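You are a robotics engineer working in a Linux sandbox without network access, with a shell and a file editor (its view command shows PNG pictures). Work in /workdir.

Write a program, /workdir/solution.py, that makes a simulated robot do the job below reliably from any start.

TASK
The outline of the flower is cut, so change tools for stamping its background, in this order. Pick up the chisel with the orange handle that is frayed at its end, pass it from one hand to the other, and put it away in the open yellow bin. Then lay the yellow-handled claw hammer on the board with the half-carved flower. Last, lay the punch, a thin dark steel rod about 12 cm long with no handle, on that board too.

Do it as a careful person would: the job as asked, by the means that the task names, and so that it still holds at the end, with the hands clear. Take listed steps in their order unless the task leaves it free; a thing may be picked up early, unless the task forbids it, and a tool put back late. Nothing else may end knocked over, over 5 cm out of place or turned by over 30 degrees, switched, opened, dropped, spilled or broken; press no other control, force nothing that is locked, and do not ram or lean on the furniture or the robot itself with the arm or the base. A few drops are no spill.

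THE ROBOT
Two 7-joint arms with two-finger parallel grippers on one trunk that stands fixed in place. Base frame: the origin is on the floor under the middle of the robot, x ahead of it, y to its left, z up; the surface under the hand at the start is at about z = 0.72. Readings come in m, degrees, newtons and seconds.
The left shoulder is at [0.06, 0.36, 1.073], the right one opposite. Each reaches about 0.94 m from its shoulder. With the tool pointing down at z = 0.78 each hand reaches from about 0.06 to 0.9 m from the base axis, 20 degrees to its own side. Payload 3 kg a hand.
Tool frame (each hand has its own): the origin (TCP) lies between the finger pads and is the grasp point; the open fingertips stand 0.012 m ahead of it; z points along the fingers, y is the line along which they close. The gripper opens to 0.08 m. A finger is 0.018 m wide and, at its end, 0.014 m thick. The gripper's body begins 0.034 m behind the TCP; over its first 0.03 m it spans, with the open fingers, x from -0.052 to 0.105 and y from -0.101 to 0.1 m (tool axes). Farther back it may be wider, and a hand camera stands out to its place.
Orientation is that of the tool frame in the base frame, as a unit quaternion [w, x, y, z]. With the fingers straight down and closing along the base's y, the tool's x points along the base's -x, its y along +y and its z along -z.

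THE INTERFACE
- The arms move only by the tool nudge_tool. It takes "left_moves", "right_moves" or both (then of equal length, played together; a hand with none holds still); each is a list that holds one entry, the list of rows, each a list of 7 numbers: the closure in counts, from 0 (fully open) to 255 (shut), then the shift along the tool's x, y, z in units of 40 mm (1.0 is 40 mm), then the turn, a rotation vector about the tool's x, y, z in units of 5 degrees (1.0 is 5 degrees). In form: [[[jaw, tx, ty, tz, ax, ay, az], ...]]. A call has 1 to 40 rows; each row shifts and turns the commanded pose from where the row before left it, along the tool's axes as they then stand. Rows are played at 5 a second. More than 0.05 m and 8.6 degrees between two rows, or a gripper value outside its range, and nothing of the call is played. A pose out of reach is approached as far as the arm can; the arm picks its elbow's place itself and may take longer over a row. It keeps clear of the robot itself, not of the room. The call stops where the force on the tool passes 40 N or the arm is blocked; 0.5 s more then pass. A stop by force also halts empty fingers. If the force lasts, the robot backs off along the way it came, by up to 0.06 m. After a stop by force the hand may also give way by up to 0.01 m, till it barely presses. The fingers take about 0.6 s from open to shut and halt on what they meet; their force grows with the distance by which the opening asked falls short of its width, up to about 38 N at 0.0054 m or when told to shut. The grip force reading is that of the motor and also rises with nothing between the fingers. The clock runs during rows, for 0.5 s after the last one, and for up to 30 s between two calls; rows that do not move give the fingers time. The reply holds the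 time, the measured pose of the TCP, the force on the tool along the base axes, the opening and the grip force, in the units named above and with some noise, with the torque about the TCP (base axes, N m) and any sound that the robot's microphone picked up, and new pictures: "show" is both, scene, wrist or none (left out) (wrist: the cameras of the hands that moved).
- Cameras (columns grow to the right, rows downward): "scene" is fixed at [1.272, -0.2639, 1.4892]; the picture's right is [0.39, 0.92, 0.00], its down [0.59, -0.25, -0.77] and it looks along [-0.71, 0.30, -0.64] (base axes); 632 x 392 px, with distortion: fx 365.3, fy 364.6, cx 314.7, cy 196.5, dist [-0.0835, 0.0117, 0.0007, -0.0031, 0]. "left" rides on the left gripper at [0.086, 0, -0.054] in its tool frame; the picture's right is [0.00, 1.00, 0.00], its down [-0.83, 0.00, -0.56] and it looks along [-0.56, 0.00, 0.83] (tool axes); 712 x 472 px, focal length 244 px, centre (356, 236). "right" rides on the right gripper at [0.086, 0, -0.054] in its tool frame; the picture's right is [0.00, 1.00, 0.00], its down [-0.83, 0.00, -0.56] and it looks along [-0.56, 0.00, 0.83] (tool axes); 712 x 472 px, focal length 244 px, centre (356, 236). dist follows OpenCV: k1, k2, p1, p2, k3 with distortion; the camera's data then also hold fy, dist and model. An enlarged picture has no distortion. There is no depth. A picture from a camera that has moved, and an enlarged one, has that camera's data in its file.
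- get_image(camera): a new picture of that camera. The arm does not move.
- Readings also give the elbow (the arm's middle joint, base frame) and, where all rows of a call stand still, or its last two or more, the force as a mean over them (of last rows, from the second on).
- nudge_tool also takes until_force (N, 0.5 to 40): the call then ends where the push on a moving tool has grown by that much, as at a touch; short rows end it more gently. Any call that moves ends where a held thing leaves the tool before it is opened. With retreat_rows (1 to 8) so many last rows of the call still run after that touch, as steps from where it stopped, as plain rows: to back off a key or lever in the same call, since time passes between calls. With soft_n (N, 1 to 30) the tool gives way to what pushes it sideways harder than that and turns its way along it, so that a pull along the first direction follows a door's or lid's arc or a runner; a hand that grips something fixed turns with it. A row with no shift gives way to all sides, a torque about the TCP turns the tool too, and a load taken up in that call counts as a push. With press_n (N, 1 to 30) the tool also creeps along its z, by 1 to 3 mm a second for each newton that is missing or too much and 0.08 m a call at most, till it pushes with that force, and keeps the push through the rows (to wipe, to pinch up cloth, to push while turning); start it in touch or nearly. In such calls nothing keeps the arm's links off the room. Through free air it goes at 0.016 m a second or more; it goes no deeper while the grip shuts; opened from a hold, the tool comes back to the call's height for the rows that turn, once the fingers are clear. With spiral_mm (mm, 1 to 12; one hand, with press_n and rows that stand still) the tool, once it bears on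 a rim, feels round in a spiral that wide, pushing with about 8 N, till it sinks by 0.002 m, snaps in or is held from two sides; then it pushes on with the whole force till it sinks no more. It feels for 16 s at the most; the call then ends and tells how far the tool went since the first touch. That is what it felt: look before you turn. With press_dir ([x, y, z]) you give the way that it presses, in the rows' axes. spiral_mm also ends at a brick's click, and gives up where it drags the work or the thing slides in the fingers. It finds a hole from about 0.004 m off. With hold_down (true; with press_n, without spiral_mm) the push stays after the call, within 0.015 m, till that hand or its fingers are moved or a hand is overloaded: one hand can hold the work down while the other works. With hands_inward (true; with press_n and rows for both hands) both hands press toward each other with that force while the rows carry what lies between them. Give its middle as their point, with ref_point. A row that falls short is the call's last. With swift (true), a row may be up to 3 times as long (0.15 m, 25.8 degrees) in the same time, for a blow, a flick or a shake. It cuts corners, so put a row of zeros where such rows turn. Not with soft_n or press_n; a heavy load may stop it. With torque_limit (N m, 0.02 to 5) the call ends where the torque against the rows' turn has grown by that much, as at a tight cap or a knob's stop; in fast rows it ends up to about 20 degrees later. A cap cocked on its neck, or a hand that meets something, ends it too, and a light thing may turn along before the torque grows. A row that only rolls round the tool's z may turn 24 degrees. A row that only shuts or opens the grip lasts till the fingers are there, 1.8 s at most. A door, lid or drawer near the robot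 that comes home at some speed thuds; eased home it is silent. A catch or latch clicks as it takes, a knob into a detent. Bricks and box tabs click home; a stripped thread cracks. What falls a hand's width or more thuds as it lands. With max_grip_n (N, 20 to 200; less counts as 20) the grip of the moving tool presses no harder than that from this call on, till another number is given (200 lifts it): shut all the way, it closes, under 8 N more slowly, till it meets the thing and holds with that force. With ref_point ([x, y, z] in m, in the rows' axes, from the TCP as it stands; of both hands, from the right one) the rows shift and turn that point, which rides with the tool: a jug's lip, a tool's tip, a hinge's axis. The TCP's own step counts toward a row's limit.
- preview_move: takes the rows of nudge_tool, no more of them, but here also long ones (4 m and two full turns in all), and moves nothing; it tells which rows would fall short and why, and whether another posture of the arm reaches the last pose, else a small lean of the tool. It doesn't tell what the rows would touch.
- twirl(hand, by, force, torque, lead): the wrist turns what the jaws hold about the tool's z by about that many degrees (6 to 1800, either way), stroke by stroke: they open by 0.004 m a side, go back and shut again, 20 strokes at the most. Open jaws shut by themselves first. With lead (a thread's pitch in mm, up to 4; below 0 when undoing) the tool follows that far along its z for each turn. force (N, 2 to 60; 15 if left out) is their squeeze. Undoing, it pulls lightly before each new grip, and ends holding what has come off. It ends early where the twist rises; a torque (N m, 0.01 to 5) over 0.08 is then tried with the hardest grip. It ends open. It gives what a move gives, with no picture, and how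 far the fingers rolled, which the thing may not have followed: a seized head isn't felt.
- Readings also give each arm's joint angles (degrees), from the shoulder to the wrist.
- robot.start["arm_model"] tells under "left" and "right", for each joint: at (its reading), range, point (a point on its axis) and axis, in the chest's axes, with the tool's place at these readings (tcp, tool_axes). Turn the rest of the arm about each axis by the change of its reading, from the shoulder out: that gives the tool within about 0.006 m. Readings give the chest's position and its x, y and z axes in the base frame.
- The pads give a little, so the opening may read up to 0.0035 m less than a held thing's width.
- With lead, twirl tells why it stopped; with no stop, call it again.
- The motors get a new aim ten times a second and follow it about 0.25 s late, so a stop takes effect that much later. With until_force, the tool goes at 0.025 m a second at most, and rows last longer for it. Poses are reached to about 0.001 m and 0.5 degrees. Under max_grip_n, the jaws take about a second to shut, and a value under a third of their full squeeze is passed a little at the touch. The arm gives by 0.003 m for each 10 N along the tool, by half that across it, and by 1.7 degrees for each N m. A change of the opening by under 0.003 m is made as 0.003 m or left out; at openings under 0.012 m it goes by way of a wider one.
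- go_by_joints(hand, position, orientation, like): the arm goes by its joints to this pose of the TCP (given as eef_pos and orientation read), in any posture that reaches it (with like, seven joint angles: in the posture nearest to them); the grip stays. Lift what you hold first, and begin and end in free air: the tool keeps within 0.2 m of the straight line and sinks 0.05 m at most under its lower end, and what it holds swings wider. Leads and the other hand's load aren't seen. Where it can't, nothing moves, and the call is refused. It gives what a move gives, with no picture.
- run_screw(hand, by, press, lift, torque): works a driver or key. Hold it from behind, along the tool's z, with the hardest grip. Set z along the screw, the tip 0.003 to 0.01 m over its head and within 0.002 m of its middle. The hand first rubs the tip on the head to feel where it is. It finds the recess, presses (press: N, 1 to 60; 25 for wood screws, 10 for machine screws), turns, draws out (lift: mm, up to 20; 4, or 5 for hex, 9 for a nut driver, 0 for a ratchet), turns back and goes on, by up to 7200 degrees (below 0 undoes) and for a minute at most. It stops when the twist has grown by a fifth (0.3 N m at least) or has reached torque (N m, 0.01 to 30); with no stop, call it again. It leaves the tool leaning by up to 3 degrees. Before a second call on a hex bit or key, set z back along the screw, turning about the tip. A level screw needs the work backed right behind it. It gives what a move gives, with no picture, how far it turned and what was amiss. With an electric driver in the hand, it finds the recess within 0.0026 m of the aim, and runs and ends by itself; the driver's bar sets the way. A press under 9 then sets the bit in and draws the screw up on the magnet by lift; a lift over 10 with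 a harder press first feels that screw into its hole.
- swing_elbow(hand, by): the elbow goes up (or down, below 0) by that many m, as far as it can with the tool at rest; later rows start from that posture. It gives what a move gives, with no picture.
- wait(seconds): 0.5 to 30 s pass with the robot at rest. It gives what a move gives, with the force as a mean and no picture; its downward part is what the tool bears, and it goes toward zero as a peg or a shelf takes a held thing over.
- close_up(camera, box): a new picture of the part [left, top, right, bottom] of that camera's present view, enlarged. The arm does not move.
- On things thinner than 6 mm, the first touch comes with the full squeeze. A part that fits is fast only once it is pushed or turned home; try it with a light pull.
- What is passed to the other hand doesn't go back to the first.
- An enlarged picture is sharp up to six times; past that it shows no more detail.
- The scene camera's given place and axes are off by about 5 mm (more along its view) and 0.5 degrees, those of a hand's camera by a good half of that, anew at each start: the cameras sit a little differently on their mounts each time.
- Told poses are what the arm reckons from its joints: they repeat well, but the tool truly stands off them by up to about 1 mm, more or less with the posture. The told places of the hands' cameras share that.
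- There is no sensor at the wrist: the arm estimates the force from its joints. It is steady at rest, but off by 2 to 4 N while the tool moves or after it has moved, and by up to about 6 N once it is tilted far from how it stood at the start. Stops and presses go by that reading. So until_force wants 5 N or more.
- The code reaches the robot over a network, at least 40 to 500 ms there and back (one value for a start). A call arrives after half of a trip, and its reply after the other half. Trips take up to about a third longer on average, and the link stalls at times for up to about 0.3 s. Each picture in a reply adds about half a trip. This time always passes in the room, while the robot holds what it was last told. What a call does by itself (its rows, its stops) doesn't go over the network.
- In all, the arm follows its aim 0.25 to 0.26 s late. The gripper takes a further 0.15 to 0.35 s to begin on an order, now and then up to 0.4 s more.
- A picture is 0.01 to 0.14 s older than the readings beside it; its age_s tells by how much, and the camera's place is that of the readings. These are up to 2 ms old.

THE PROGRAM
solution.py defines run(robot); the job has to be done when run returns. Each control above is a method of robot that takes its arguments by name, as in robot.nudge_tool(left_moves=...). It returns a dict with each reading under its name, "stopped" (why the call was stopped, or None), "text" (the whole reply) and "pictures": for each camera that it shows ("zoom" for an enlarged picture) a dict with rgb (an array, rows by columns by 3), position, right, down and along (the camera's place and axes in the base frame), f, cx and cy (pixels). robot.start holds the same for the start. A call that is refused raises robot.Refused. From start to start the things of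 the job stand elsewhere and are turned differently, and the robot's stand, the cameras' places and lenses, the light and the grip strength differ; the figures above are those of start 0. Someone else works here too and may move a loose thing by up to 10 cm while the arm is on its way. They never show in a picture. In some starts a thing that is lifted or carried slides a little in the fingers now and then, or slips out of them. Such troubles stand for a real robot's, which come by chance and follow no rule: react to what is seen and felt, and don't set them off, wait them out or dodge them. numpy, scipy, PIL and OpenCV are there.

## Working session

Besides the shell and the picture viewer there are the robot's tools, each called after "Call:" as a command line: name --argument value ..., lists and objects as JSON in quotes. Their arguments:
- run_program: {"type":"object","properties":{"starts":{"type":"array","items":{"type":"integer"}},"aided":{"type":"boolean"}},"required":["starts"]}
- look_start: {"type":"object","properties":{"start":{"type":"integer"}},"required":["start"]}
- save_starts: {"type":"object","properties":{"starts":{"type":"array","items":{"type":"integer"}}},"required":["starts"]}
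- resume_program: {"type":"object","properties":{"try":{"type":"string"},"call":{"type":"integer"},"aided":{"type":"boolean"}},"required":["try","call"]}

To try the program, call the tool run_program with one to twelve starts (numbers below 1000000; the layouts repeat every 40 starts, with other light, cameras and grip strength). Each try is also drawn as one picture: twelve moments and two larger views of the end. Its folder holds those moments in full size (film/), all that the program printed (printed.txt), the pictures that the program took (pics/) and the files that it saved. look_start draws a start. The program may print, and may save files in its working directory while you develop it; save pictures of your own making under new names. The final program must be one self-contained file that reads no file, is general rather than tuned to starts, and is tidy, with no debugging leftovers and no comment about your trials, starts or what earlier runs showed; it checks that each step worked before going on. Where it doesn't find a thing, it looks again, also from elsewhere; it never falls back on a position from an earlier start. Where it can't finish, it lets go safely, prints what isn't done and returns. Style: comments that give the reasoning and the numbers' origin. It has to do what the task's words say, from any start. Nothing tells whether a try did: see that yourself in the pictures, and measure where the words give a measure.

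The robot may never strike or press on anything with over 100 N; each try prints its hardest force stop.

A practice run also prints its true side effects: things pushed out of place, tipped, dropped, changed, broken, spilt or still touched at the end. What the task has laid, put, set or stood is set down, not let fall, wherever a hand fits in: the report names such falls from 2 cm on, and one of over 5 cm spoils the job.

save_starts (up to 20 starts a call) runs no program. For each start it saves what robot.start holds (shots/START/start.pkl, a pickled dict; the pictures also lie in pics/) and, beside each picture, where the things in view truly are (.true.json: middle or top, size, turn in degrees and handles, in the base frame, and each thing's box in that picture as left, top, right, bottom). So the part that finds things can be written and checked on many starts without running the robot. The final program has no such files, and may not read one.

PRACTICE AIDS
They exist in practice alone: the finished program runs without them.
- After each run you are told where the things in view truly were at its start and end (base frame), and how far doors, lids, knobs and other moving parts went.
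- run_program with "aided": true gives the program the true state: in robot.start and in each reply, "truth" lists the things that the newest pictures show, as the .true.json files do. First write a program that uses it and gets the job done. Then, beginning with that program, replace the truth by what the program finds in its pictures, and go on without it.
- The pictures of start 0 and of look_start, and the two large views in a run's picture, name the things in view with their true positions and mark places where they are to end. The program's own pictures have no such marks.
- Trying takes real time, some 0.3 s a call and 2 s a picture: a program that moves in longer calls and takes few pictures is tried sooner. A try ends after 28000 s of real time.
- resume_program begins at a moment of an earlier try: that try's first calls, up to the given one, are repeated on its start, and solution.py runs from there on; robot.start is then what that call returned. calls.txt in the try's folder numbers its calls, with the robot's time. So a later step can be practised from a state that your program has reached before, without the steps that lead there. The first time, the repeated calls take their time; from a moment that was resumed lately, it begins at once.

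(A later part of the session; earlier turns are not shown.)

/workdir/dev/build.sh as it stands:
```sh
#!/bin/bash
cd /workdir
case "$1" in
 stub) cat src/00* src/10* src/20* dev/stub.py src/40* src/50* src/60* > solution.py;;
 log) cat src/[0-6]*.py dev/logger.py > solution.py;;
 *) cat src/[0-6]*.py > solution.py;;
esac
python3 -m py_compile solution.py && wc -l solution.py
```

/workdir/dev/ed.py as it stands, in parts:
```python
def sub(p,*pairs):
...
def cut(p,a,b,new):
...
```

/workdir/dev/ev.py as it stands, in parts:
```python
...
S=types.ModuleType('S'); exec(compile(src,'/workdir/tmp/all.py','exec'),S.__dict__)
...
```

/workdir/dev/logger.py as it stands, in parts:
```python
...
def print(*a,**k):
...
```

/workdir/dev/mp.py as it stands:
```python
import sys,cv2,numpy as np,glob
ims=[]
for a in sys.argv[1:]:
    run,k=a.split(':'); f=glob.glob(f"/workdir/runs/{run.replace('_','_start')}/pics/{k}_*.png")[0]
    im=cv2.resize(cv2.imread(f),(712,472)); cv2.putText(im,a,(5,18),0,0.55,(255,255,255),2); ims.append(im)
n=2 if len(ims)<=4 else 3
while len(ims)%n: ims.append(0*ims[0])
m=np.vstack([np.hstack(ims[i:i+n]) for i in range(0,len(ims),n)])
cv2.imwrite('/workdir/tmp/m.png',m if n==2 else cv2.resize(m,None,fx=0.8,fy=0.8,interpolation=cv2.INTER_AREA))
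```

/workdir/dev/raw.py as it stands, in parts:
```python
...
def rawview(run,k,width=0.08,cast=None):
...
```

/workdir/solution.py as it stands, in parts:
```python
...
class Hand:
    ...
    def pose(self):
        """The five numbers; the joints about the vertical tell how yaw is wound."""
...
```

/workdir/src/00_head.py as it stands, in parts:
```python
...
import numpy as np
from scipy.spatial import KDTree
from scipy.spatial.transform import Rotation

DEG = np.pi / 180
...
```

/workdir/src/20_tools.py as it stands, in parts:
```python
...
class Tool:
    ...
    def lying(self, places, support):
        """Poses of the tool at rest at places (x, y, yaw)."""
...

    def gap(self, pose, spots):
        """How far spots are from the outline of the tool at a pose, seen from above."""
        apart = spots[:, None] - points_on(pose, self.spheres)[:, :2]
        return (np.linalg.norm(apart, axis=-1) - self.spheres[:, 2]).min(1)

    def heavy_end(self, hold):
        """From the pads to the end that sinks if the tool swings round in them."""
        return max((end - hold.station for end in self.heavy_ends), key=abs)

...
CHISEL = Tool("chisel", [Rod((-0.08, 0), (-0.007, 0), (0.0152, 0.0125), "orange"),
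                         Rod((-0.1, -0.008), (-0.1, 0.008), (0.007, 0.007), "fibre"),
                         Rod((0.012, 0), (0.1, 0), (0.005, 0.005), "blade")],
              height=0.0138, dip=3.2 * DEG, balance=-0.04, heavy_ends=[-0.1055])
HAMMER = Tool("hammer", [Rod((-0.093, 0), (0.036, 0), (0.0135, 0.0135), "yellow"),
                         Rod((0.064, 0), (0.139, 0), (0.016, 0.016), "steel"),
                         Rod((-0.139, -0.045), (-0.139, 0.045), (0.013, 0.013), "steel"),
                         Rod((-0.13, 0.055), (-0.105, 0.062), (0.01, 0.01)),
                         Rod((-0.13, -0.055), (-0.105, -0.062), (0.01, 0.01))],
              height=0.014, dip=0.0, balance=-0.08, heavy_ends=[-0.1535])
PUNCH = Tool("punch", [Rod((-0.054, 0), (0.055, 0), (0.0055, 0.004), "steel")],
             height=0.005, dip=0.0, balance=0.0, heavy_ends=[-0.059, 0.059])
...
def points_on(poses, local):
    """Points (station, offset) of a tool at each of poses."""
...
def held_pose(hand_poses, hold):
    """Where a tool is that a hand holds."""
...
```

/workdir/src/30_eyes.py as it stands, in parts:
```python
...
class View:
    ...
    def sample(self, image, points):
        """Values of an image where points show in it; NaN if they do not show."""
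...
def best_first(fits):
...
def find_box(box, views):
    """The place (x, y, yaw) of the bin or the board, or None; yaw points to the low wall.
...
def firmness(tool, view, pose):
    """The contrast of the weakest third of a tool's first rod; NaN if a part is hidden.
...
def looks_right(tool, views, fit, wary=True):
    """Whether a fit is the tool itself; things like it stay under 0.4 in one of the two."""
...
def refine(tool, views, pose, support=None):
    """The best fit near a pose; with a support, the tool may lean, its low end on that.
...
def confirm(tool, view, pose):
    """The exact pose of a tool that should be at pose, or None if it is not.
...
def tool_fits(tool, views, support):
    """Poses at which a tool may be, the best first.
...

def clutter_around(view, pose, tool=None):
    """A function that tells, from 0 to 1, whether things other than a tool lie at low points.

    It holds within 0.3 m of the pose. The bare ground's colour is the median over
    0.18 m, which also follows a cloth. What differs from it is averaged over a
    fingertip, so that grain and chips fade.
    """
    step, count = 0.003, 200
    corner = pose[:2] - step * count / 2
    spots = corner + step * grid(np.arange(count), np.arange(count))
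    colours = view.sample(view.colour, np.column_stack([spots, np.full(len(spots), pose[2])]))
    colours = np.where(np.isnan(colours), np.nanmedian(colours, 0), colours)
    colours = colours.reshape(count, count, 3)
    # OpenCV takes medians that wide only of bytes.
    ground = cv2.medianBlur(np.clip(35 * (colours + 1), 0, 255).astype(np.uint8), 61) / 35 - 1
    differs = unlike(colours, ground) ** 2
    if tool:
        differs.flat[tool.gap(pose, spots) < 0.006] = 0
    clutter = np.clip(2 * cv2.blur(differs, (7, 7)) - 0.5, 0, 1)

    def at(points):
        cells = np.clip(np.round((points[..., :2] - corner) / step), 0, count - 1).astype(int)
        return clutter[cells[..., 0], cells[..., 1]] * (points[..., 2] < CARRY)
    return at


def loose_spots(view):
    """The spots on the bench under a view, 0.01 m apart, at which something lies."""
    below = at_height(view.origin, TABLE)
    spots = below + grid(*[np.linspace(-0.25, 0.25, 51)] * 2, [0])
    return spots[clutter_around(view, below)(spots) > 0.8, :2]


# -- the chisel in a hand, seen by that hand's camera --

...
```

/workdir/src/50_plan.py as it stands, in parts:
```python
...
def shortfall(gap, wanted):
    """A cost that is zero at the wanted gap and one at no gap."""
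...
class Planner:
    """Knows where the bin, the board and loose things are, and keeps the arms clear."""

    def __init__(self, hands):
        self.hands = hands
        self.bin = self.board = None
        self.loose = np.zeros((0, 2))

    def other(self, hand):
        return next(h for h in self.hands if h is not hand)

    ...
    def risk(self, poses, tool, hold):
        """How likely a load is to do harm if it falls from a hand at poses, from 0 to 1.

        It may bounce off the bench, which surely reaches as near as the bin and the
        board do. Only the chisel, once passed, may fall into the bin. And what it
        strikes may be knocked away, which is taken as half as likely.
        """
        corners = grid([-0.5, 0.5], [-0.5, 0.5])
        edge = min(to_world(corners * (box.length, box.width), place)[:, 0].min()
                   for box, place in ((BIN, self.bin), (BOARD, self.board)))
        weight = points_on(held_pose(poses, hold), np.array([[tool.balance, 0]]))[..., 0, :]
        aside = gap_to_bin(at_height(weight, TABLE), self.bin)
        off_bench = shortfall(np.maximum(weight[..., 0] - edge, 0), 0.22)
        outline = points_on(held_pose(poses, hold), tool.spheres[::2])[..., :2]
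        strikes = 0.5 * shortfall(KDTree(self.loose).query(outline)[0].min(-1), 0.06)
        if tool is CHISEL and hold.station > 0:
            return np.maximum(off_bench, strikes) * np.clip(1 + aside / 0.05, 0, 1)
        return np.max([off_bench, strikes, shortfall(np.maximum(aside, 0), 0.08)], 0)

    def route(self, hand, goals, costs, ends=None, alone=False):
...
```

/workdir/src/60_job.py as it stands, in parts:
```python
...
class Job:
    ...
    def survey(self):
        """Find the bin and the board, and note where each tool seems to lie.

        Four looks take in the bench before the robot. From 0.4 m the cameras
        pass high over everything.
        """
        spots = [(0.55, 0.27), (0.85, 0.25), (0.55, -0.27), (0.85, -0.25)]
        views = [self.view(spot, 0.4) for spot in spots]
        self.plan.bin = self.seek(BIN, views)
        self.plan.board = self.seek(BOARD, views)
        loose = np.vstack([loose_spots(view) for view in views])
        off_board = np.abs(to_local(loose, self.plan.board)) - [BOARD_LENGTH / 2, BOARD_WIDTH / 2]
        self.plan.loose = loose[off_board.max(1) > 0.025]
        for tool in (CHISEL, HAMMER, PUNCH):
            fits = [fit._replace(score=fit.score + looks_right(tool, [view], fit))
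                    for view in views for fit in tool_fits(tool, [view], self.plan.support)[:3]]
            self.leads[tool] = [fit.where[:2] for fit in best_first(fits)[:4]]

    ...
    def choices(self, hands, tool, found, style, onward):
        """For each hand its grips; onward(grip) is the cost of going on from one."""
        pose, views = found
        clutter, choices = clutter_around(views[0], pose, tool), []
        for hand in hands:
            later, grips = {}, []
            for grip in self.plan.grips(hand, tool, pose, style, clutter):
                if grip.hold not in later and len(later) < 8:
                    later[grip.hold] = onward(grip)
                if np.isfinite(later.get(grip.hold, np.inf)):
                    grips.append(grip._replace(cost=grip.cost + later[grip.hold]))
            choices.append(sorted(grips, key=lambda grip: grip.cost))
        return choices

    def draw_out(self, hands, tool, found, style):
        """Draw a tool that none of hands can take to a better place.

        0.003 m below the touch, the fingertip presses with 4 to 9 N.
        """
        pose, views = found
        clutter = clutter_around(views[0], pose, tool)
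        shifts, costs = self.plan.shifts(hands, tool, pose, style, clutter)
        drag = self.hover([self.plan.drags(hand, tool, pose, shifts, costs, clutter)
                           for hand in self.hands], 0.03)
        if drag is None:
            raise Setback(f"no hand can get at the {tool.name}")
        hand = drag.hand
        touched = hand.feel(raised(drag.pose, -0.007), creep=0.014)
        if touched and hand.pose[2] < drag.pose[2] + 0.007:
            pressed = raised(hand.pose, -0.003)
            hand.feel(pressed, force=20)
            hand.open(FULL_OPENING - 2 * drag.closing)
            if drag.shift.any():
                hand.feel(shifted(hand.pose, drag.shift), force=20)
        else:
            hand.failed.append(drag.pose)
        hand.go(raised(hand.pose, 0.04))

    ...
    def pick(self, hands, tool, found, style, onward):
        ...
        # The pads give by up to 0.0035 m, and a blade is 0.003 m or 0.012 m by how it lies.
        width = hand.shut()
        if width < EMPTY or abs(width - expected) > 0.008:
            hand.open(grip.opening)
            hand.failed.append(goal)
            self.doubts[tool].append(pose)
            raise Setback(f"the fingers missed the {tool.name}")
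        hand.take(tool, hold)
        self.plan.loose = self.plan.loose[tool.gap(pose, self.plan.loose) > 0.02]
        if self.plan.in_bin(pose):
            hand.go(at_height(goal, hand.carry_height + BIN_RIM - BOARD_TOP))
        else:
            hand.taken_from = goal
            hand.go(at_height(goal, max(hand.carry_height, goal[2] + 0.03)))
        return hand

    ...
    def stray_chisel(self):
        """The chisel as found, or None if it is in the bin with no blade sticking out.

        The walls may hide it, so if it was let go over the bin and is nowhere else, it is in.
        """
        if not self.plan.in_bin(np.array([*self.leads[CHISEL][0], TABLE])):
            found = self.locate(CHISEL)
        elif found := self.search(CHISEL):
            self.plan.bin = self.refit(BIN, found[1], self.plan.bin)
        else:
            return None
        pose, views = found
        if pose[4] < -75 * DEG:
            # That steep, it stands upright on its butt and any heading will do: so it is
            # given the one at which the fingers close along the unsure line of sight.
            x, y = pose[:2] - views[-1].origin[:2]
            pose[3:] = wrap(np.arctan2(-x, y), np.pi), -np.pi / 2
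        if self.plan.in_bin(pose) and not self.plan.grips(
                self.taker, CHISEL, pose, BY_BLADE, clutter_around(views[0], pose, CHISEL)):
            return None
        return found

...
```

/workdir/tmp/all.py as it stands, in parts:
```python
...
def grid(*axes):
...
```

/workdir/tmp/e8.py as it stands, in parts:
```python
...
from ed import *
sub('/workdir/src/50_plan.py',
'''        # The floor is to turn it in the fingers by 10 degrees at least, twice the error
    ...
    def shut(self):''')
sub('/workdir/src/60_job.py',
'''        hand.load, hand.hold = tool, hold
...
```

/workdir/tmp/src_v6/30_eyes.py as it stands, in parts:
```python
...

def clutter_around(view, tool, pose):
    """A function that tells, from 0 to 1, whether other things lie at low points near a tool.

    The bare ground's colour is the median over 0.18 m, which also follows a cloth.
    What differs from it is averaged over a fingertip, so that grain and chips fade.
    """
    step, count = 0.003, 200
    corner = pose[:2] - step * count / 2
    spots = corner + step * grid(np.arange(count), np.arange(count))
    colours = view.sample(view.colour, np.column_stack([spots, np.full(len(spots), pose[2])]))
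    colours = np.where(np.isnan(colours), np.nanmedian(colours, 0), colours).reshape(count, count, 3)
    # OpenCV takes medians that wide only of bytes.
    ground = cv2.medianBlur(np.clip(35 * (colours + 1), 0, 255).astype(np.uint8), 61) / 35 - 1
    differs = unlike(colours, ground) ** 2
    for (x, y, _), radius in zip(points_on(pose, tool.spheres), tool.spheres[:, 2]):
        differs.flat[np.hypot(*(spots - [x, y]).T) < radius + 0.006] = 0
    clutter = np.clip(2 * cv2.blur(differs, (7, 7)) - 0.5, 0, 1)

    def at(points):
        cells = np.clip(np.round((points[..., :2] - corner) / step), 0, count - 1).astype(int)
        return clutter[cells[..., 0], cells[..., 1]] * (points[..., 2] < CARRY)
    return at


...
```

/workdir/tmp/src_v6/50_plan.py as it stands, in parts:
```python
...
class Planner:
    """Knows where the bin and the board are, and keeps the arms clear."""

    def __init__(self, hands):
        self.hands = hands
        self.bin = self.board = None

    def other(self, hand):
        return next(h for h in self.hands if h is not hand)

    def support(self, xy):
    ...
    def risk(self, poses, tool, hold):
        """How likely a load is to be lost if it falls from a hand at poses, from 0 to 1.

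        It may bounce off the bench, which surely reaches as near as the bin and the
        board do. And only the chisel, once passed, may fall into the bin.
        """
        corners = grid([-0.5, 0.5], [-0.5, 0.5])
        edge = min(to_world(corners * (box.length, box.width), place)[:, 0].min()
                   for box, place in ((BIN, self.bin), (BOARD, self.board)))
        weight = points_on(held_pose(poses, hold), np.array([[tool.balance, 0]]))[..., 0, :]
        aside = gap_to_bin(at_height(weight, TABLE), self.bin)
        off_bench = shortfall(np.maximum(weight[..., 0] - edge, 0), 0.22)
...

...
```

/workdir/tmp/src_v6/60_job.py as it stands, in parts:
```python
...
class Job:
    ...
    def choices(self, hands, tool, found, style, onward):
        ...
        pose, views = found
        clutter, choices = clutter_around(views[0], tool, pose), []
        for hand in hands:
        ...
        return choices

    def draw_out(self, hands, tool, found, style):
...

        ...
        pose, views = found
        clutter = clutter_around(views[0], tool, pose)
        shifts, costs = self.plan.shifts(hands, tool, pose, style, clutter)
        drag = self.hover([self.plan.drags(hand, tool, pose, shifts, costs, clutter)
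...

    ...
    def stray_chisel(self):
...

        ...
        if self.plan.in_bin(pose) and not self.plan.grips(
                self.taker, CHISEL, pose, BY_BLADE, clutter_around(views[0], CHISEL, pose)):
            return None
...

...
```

View /workdir/tmp/m.png

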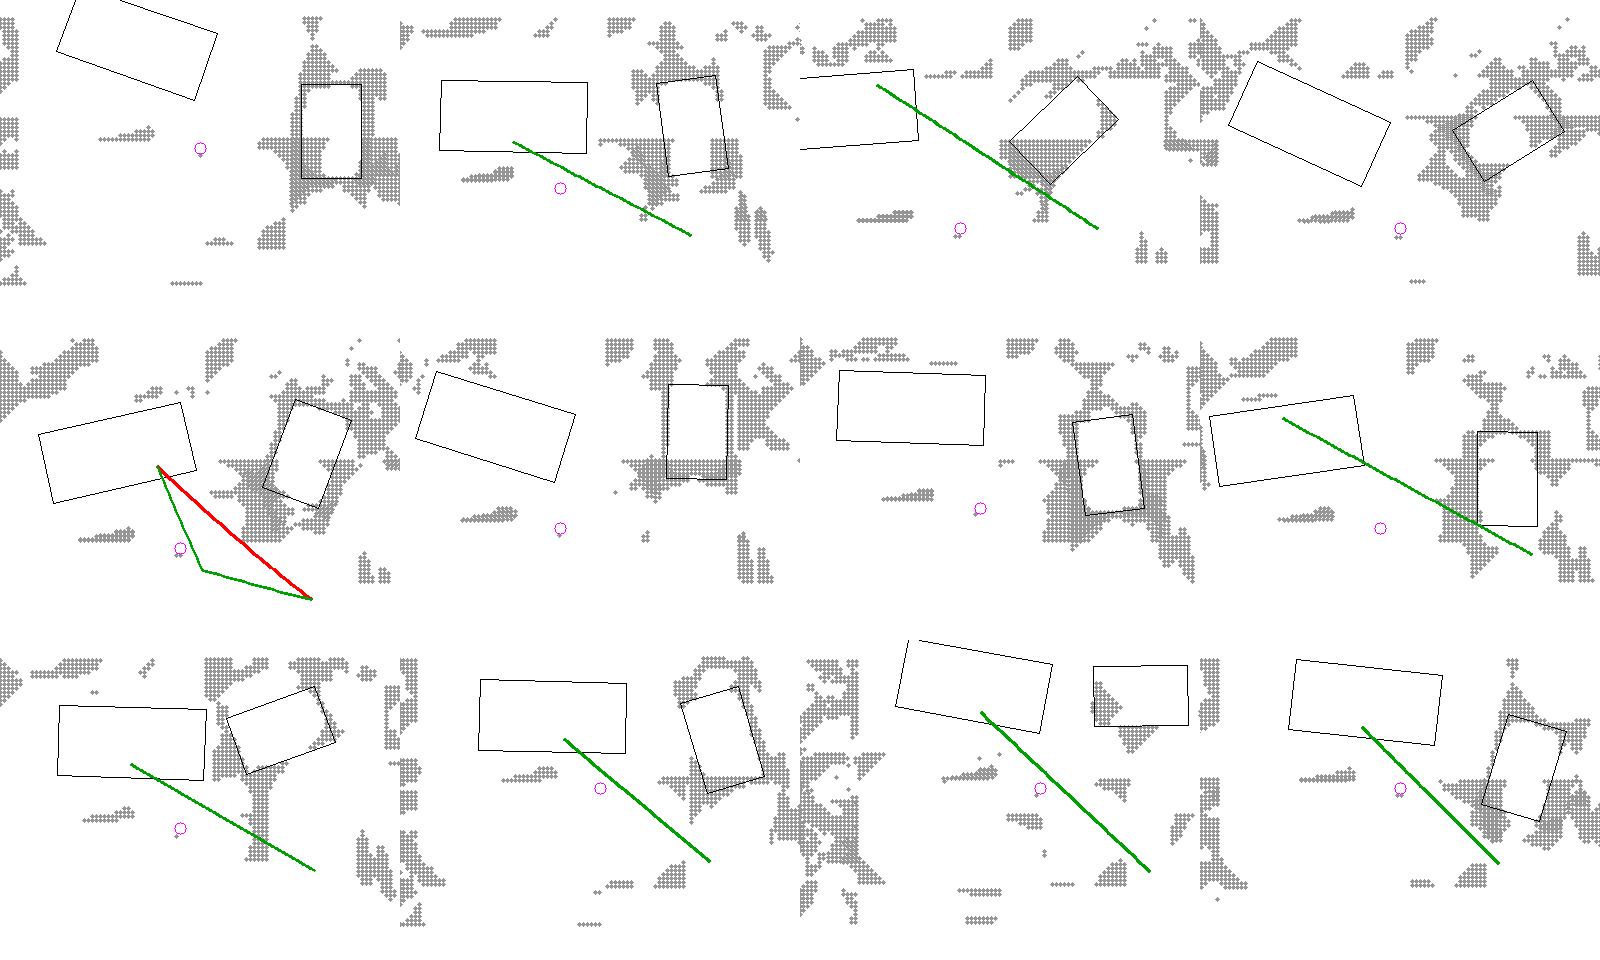

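```bash
cd /workdir; python3 - <<'E'
import sys; sys.path.insert(0,'dev')
from ed import *
sub('src/00_head.py','from scipy.spatial import KDTree\n','')
sub('src/30_eyes.py',
'''def clutter_around(view, pose, tool=None):
    """A function that tells, from 0 to 1, whether things other than a tool lie at low points.
''','''def clutter_around(view, tool, pose):
    """A function that tells, from 0 to 1, whether other things lie at low points near a tool.
''',
'''    It holds within 0.3 m of the pose. The bare ground's colour is the median over
    0.18 m, which also follows a cloth. What differs from it is averaged over a
    fingertip, so that grain and chips fade.
''','''    The bare ground's colour is the median over 0.18 m, which also follows a cloth.
    What differs from it is averaged over a fingertip, so that grain and chips fade.
''',
'''    if tool:
        differs.flat[tool.gap(pose, spots) < 0.006] = 0
''','''    for (x, y, _), radius in zip(points_on(pose, tool.spheres), tool.spheres[:, 2]):
        differs.flat[np.hypot(*(spots - [x, y]).T) < radius + 0.006] = 0
''')
cut('src/30_eyes.py','def loose_spots(view):','# -- the chisel in a hand','')
cut('src/20_tools.py','    def gap(self, pose, spots):','    def heavy_end','')
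sub('src/50_plan.py',
'''    """Knows where the bin, the board and loose things are, and keeps the arms clear."""
''','''    """Knows where the bin and the board are, and keeps the arms clear."""
''','        self.loose = np.zeros((0, 2))\n','',
'''        """How likely a load is to do harm if it falls from a hand at poses, from 0 to 1.

        It may bounce off the bench, which surely reaches as near as the bin and the
        board do. Only the chisel, once passed, may fall into the bin. And what it
        strikes may be knocked away, which is taken as half as likely.
''','''        """How likely a load is to be lost if it falls from a hand at poses, from 0 to 1.

        It may bounce off the bench, which surely reaches as near as the bin and the
        board do. And only the chisel, once passed, may fall into the bin.
''',
'''        outline = points_on(held_pose(poses, hold), tool.spheres[::2])[..., :2]
        strikes = 0.5 * shortfall(KDTree(self.loose).query(outline)[0].min(-1), 0.06)
        if tool is CHISEL and hold.station > 0:
            return np.maximum(off_bench, strikes) * np.clip(1 + aside / 0.05, 0, 1)
        return np.max([off_bench, strikes, shortfall(np.maximum(aside, 0), 0.08)], 0)
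''','''        if tool is CHISEL and hold.station > 0:
            return off_bench * np.clip(1 + aside / 0.05, 0, 1)
        return np.maximum(off_bench, shortfall(np.maximum(aside, 0), 0.08))
''')
cut('src/60_job.py','        loose = np.vstack([loose_spots','        for tool in (CHISEL, HAMMER, PUNCH):','')
sub('src/60_job.py',
'clutter_around(views[0], pose, tool), []','clutter_around(views[0], tool, pose), []',
'clutter = clutter_around(views[0], pose, tool)\n        shifts','clutter = clutter_around(views[0], tool, pose)\n        shifts',
'clutter_around(views[0], pose, CHISEL)','clutter_around(views[0], CHISEL, pose)',
'        self.plan.loose = self.plan.loose[tool.gap(pose, self.plan.loose) > 0.02]\n','')
E
dev/build.sh; diff tmp/solution_v8.py solution.py; cat > tmp/t1.py <<'E'
import sys; sys.path.insert(0,'/workdir/dev')
from raw import *
for run in ('037_start414','037_start413'):
    V=[rawview(run,k) for k in (2,4,7,9)]
    print([(v.hand.cast,v.hand.mount*1000) for v in V[::2]])
    plan=S.Planner([]); plan.bin,plan.board=S.find_box(S.BIN,V),S.find_box(S.BOARD,V); print(plan.bin,plan.board)
    for tool in (S.CHISEL,S.HAMMER,S.PUNCH):
        fits=[fit._replace(score=fit.score + S.looks_right(tool, [view], fit)) for view in V for fit in S.tool_fits(tool, [view], plan.support)[:3]]
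        print(tool.name,[(f.where[:2],round(float(f.score),2)) for f in S.best_first(fits)[:4]])
E
python3 tmp/t1.py
```

```text
1931 solution.py
416a417,419
> # x and z of the pads' rear corner on the camera's side, as the cameras see it on average.
> PAD_CORNER = np.array([0.0106, -0.0053])
> 
427a431,434
>         # A hand's first picture is taken from high up, where the bench does not tint the pads.
>         if hand.mount is None:
>             hand.mount = self.offset_by_pads(hand, smooth)
>         self.origin += hand.axes @ hand.mount
436,437c443,444
<     def colour_of_pads(self, hand, image):
<         """The camera's colour cast: the pads are a neutral grey.
---
>     def offset_by_pads(self, hand, image):
>         """How far the camera sits off its told place, along the tool's axes.
439c446,447
<         It is taken from a hand's first picture, from high up, where the bench does not tint them.
---
>         That is some 0.003 m each way, so 0.015 m are searched. Each dark pad meets
>         its white finger along two edges, 0.008 m from its face, whatever lies behind.
441c449,463
<         side, y, z = grid([-1, 1], np.linspace(0.002, 0.006, 5), np.linspace(-0.004, 0.008, 7)).T
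---
>         x, z = np.vstack([np.linspace(PAD_CORNER + [0, 0.012], PAD_CORNER + [0, 0.002], 8),
>                           np.linspace(PAD_CORNER - [0.002, 0], PAD_CORNER - [0.015, 0], 8)]).T
>         side, outward = grid([-1, 1], [-0.002, -0.0007, 0.0007, 0.002]).T[..., None]
>         points = hand_points(hand.pose, x, side * (hand.width / 2 + 0.008 + outward), z)
>         light = np.log(image[..., 1] + 8)
> 
>         def score(offsets):
>             seen = self.sample(light, points - (offsets @ hand.axes.T)[:, None, None])
>             return (seen * np.sign(outward)).sum((1, 2))
>         offsets = grid(*[np.linspace(-0.015, 0.015, 21)] * 3)
>         return climb(score, offsets[score(offsets).argmax()], [0.001] * 3, 6).where
> 
>     def colour_of_pads(self, hand, image):
>         """The camera's colour cast: the pads are a neutral grey."""
>         side, y, z = grid([-1, 1], np.linspace(0.002, 0.006, 5), np.linspace(-0.003, 0.005, 7)).T
852c874,875
<         self.cast = None        # the camera's gains of red, green and blue
---
>         self.mount = None       # how far the camera sits off its told place
>         self.cast = None        # and its gains of red, green and blue
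[(array([1.02, 1.  , 1.01], dtype=float32), array([ 4. ,  1.5, -5.5])), (array([0.98, 1.  , 1.05], dtype=float32), array([-1.62,  1.63,  9.  ]))]
[0.47 0.2  1.93] [ 0.5  -0.17  1.55]
chisel [(array([ 0.68, -0.33]), 1.83), (array([ 0.68, -0.33]), 1.77), (array([ 0.69, -0.42]), 0.43), (array([ 0.69, -0.42]), 0.37)]
hammer [(array([0.8 , 0.03]), 1.69), (array([0.8 , 0.03]), 1.69), (array([0.8 , 0.03]), 1.68), (array([0.8 , 0.04]), 1.67)]
punch [(array([0.83, 0.29]), 1.73), (array([0.83, 0.29]), 1.72), (array([0.83, 0.29]), 1.63), (array([0.83, 0.29]), 1.61)]
[(array([1.01, 1.  , 1.02], dtype=float32), array([2.  , 1.75, 0.75])), (array([1.01, 1.  , 1.04], dtype=float32), array([-2.25, -0.5 ,  2.75]))]
[0.65 0.27 3.14] [ 0.55 -0.29  1.71]
chisel [(array([ 0.73, -0.33]), 1.81), (array([ 0.73, -0.32]), 1.65), (array([ 0.75, -0.42]), 0.43), (array([ 0.75, -0.42]), 0.36)]
hammer [(array([0.85, 0.04]), 1.7), (array([0.85, 0.04]), 1.7), (array([0.85, 0.04]), 1.7), (array([0.86, 0.04]), 1.64)]
punch [(array([ 0.72, -0.27]), 0.62), (array([ 0.72, -0.26]), 0.6), (array([ 0.72, -0.26]), 0.58), (array([ 0.72, -0.26]), 0.58)]
```

```bash
cd /workdir; python3 dev/mp.py 037_413:004 037_413:185 037_413:191 037_413:193; cat > tmp/t1.py <<'E'
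import sys; sys.path.insert(0,'/workdir/dev')
from raw import *
run='037_start413'
p=S.PUNCH.lying(np.array([0.836,0.33,24*DEG]),0.72)
for k,w in ((2,.08),(4,.08),(185,.08),(187,.08),(191,.034),(193,.034),(202,.034),(204,.034)):
    v=rawview(run,k,w)
    for q in (p,p+[0,0,0,np.pi,0]):
        f=S.refine(S.PUNCH,[v],q); print(k,f.where[:2],round(f.score,2),round(float(S.firmness(S.PUNCH,v,f.where)),2),S.confirm(S.PUNCH,v,q) is not None,end=' | ')
    pts=S.points_on(f.where,S.grid(np.linspace(-.04,.04,9),[0,0.015])); c=v.sample(v.colour,pts); print(np.nanmedian(c[::2],0),np.nanmedian(c[1::2],0))
E
python3 tmp/t1.py 2>&1 | grep -v -i warn
```

```text
2 [0.92 0.37] 0.35 nan False | 2 [0.92 0.37] 0.36 nan False | [-0.01  0.23  4.41] [-0.04  0.25  4.49]
4 [0.89 0.36] 0.33 0.13 False | 4 [0.84 0.33] 0.28 0.0 False | [0.15 0.15 4.59] [-0.02  0.27  4.43]
185 [0.84 0.33] 0.6 0.42 True | 185 [0.84 0.33] 0.61 0.47 True | [0.1  0.14 4.  ] [-0.06  0.27  4.29]
187 [0.84 0.33] 0.61 0.39 True | 187 [0.83 0.33] 0.62 0.49 True | [0.12 0.15 4.13] [-0.04  0.25  4.39]
191 [0.84 0.33] 0.54 0.22 True | 191 [0.84 0.33] 0.52 0.16 True | [0.09 0.16 3.92] [-0.07  0.25  4.35]
193 [0.84 0.32] 0.48 0.17 False | 193 [0.84 0.32] 0.47 0.17 True | [0.02 0.13 4.  ] [-0.08  0.24  4.27]
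202 [0.84 0.33] 0.55 0.13 True | 202 [0.84 0.33] 0.54 0.28 True | [0.07 0.13 3.98] [-0.07  0.25  4.32]
204 [0.84 0.32] 0.43 -0.06 True | 204 [0.84 0.32] 0.46 0.16 True | [0.01 0.15 4.  ] [-0.06  0.23  4.37]
```

View /workdir/tmp/m.png

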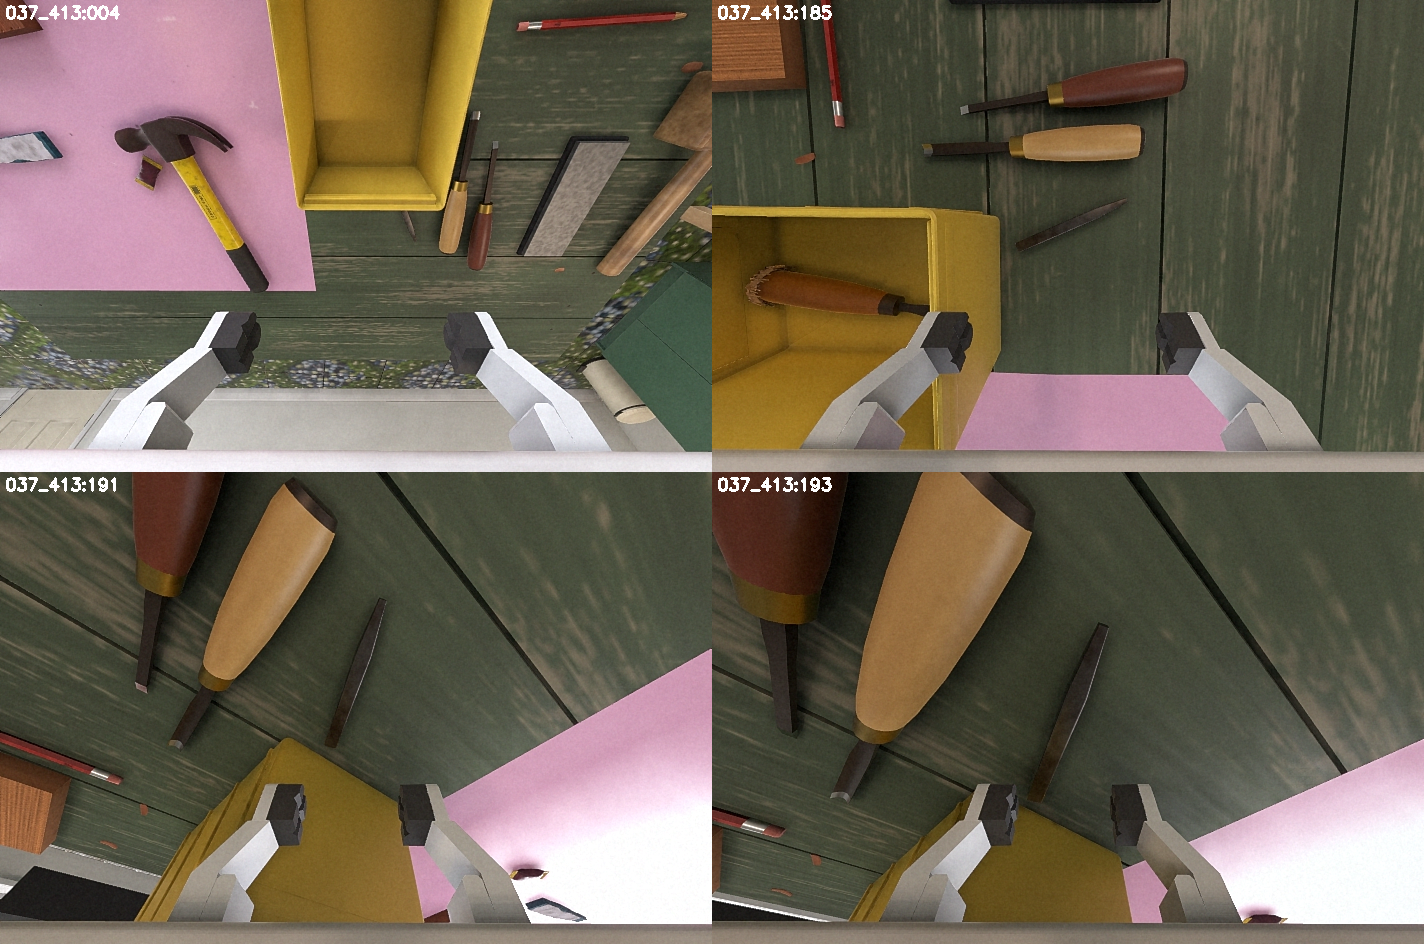

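```bash
cd /workdir; dev/build.sh; awk 'length>100{print FILENAME": "FNR": "length}' src/*.py; cp solution.py tmp/solution_v9.py; rm -rf tmp/src_v9; cp -r src tmp/src_v9; df -h /workdir | tail -1
```

```text
1931 solution.py
/dev/vda        252G  8.2G   73G  11% /
```

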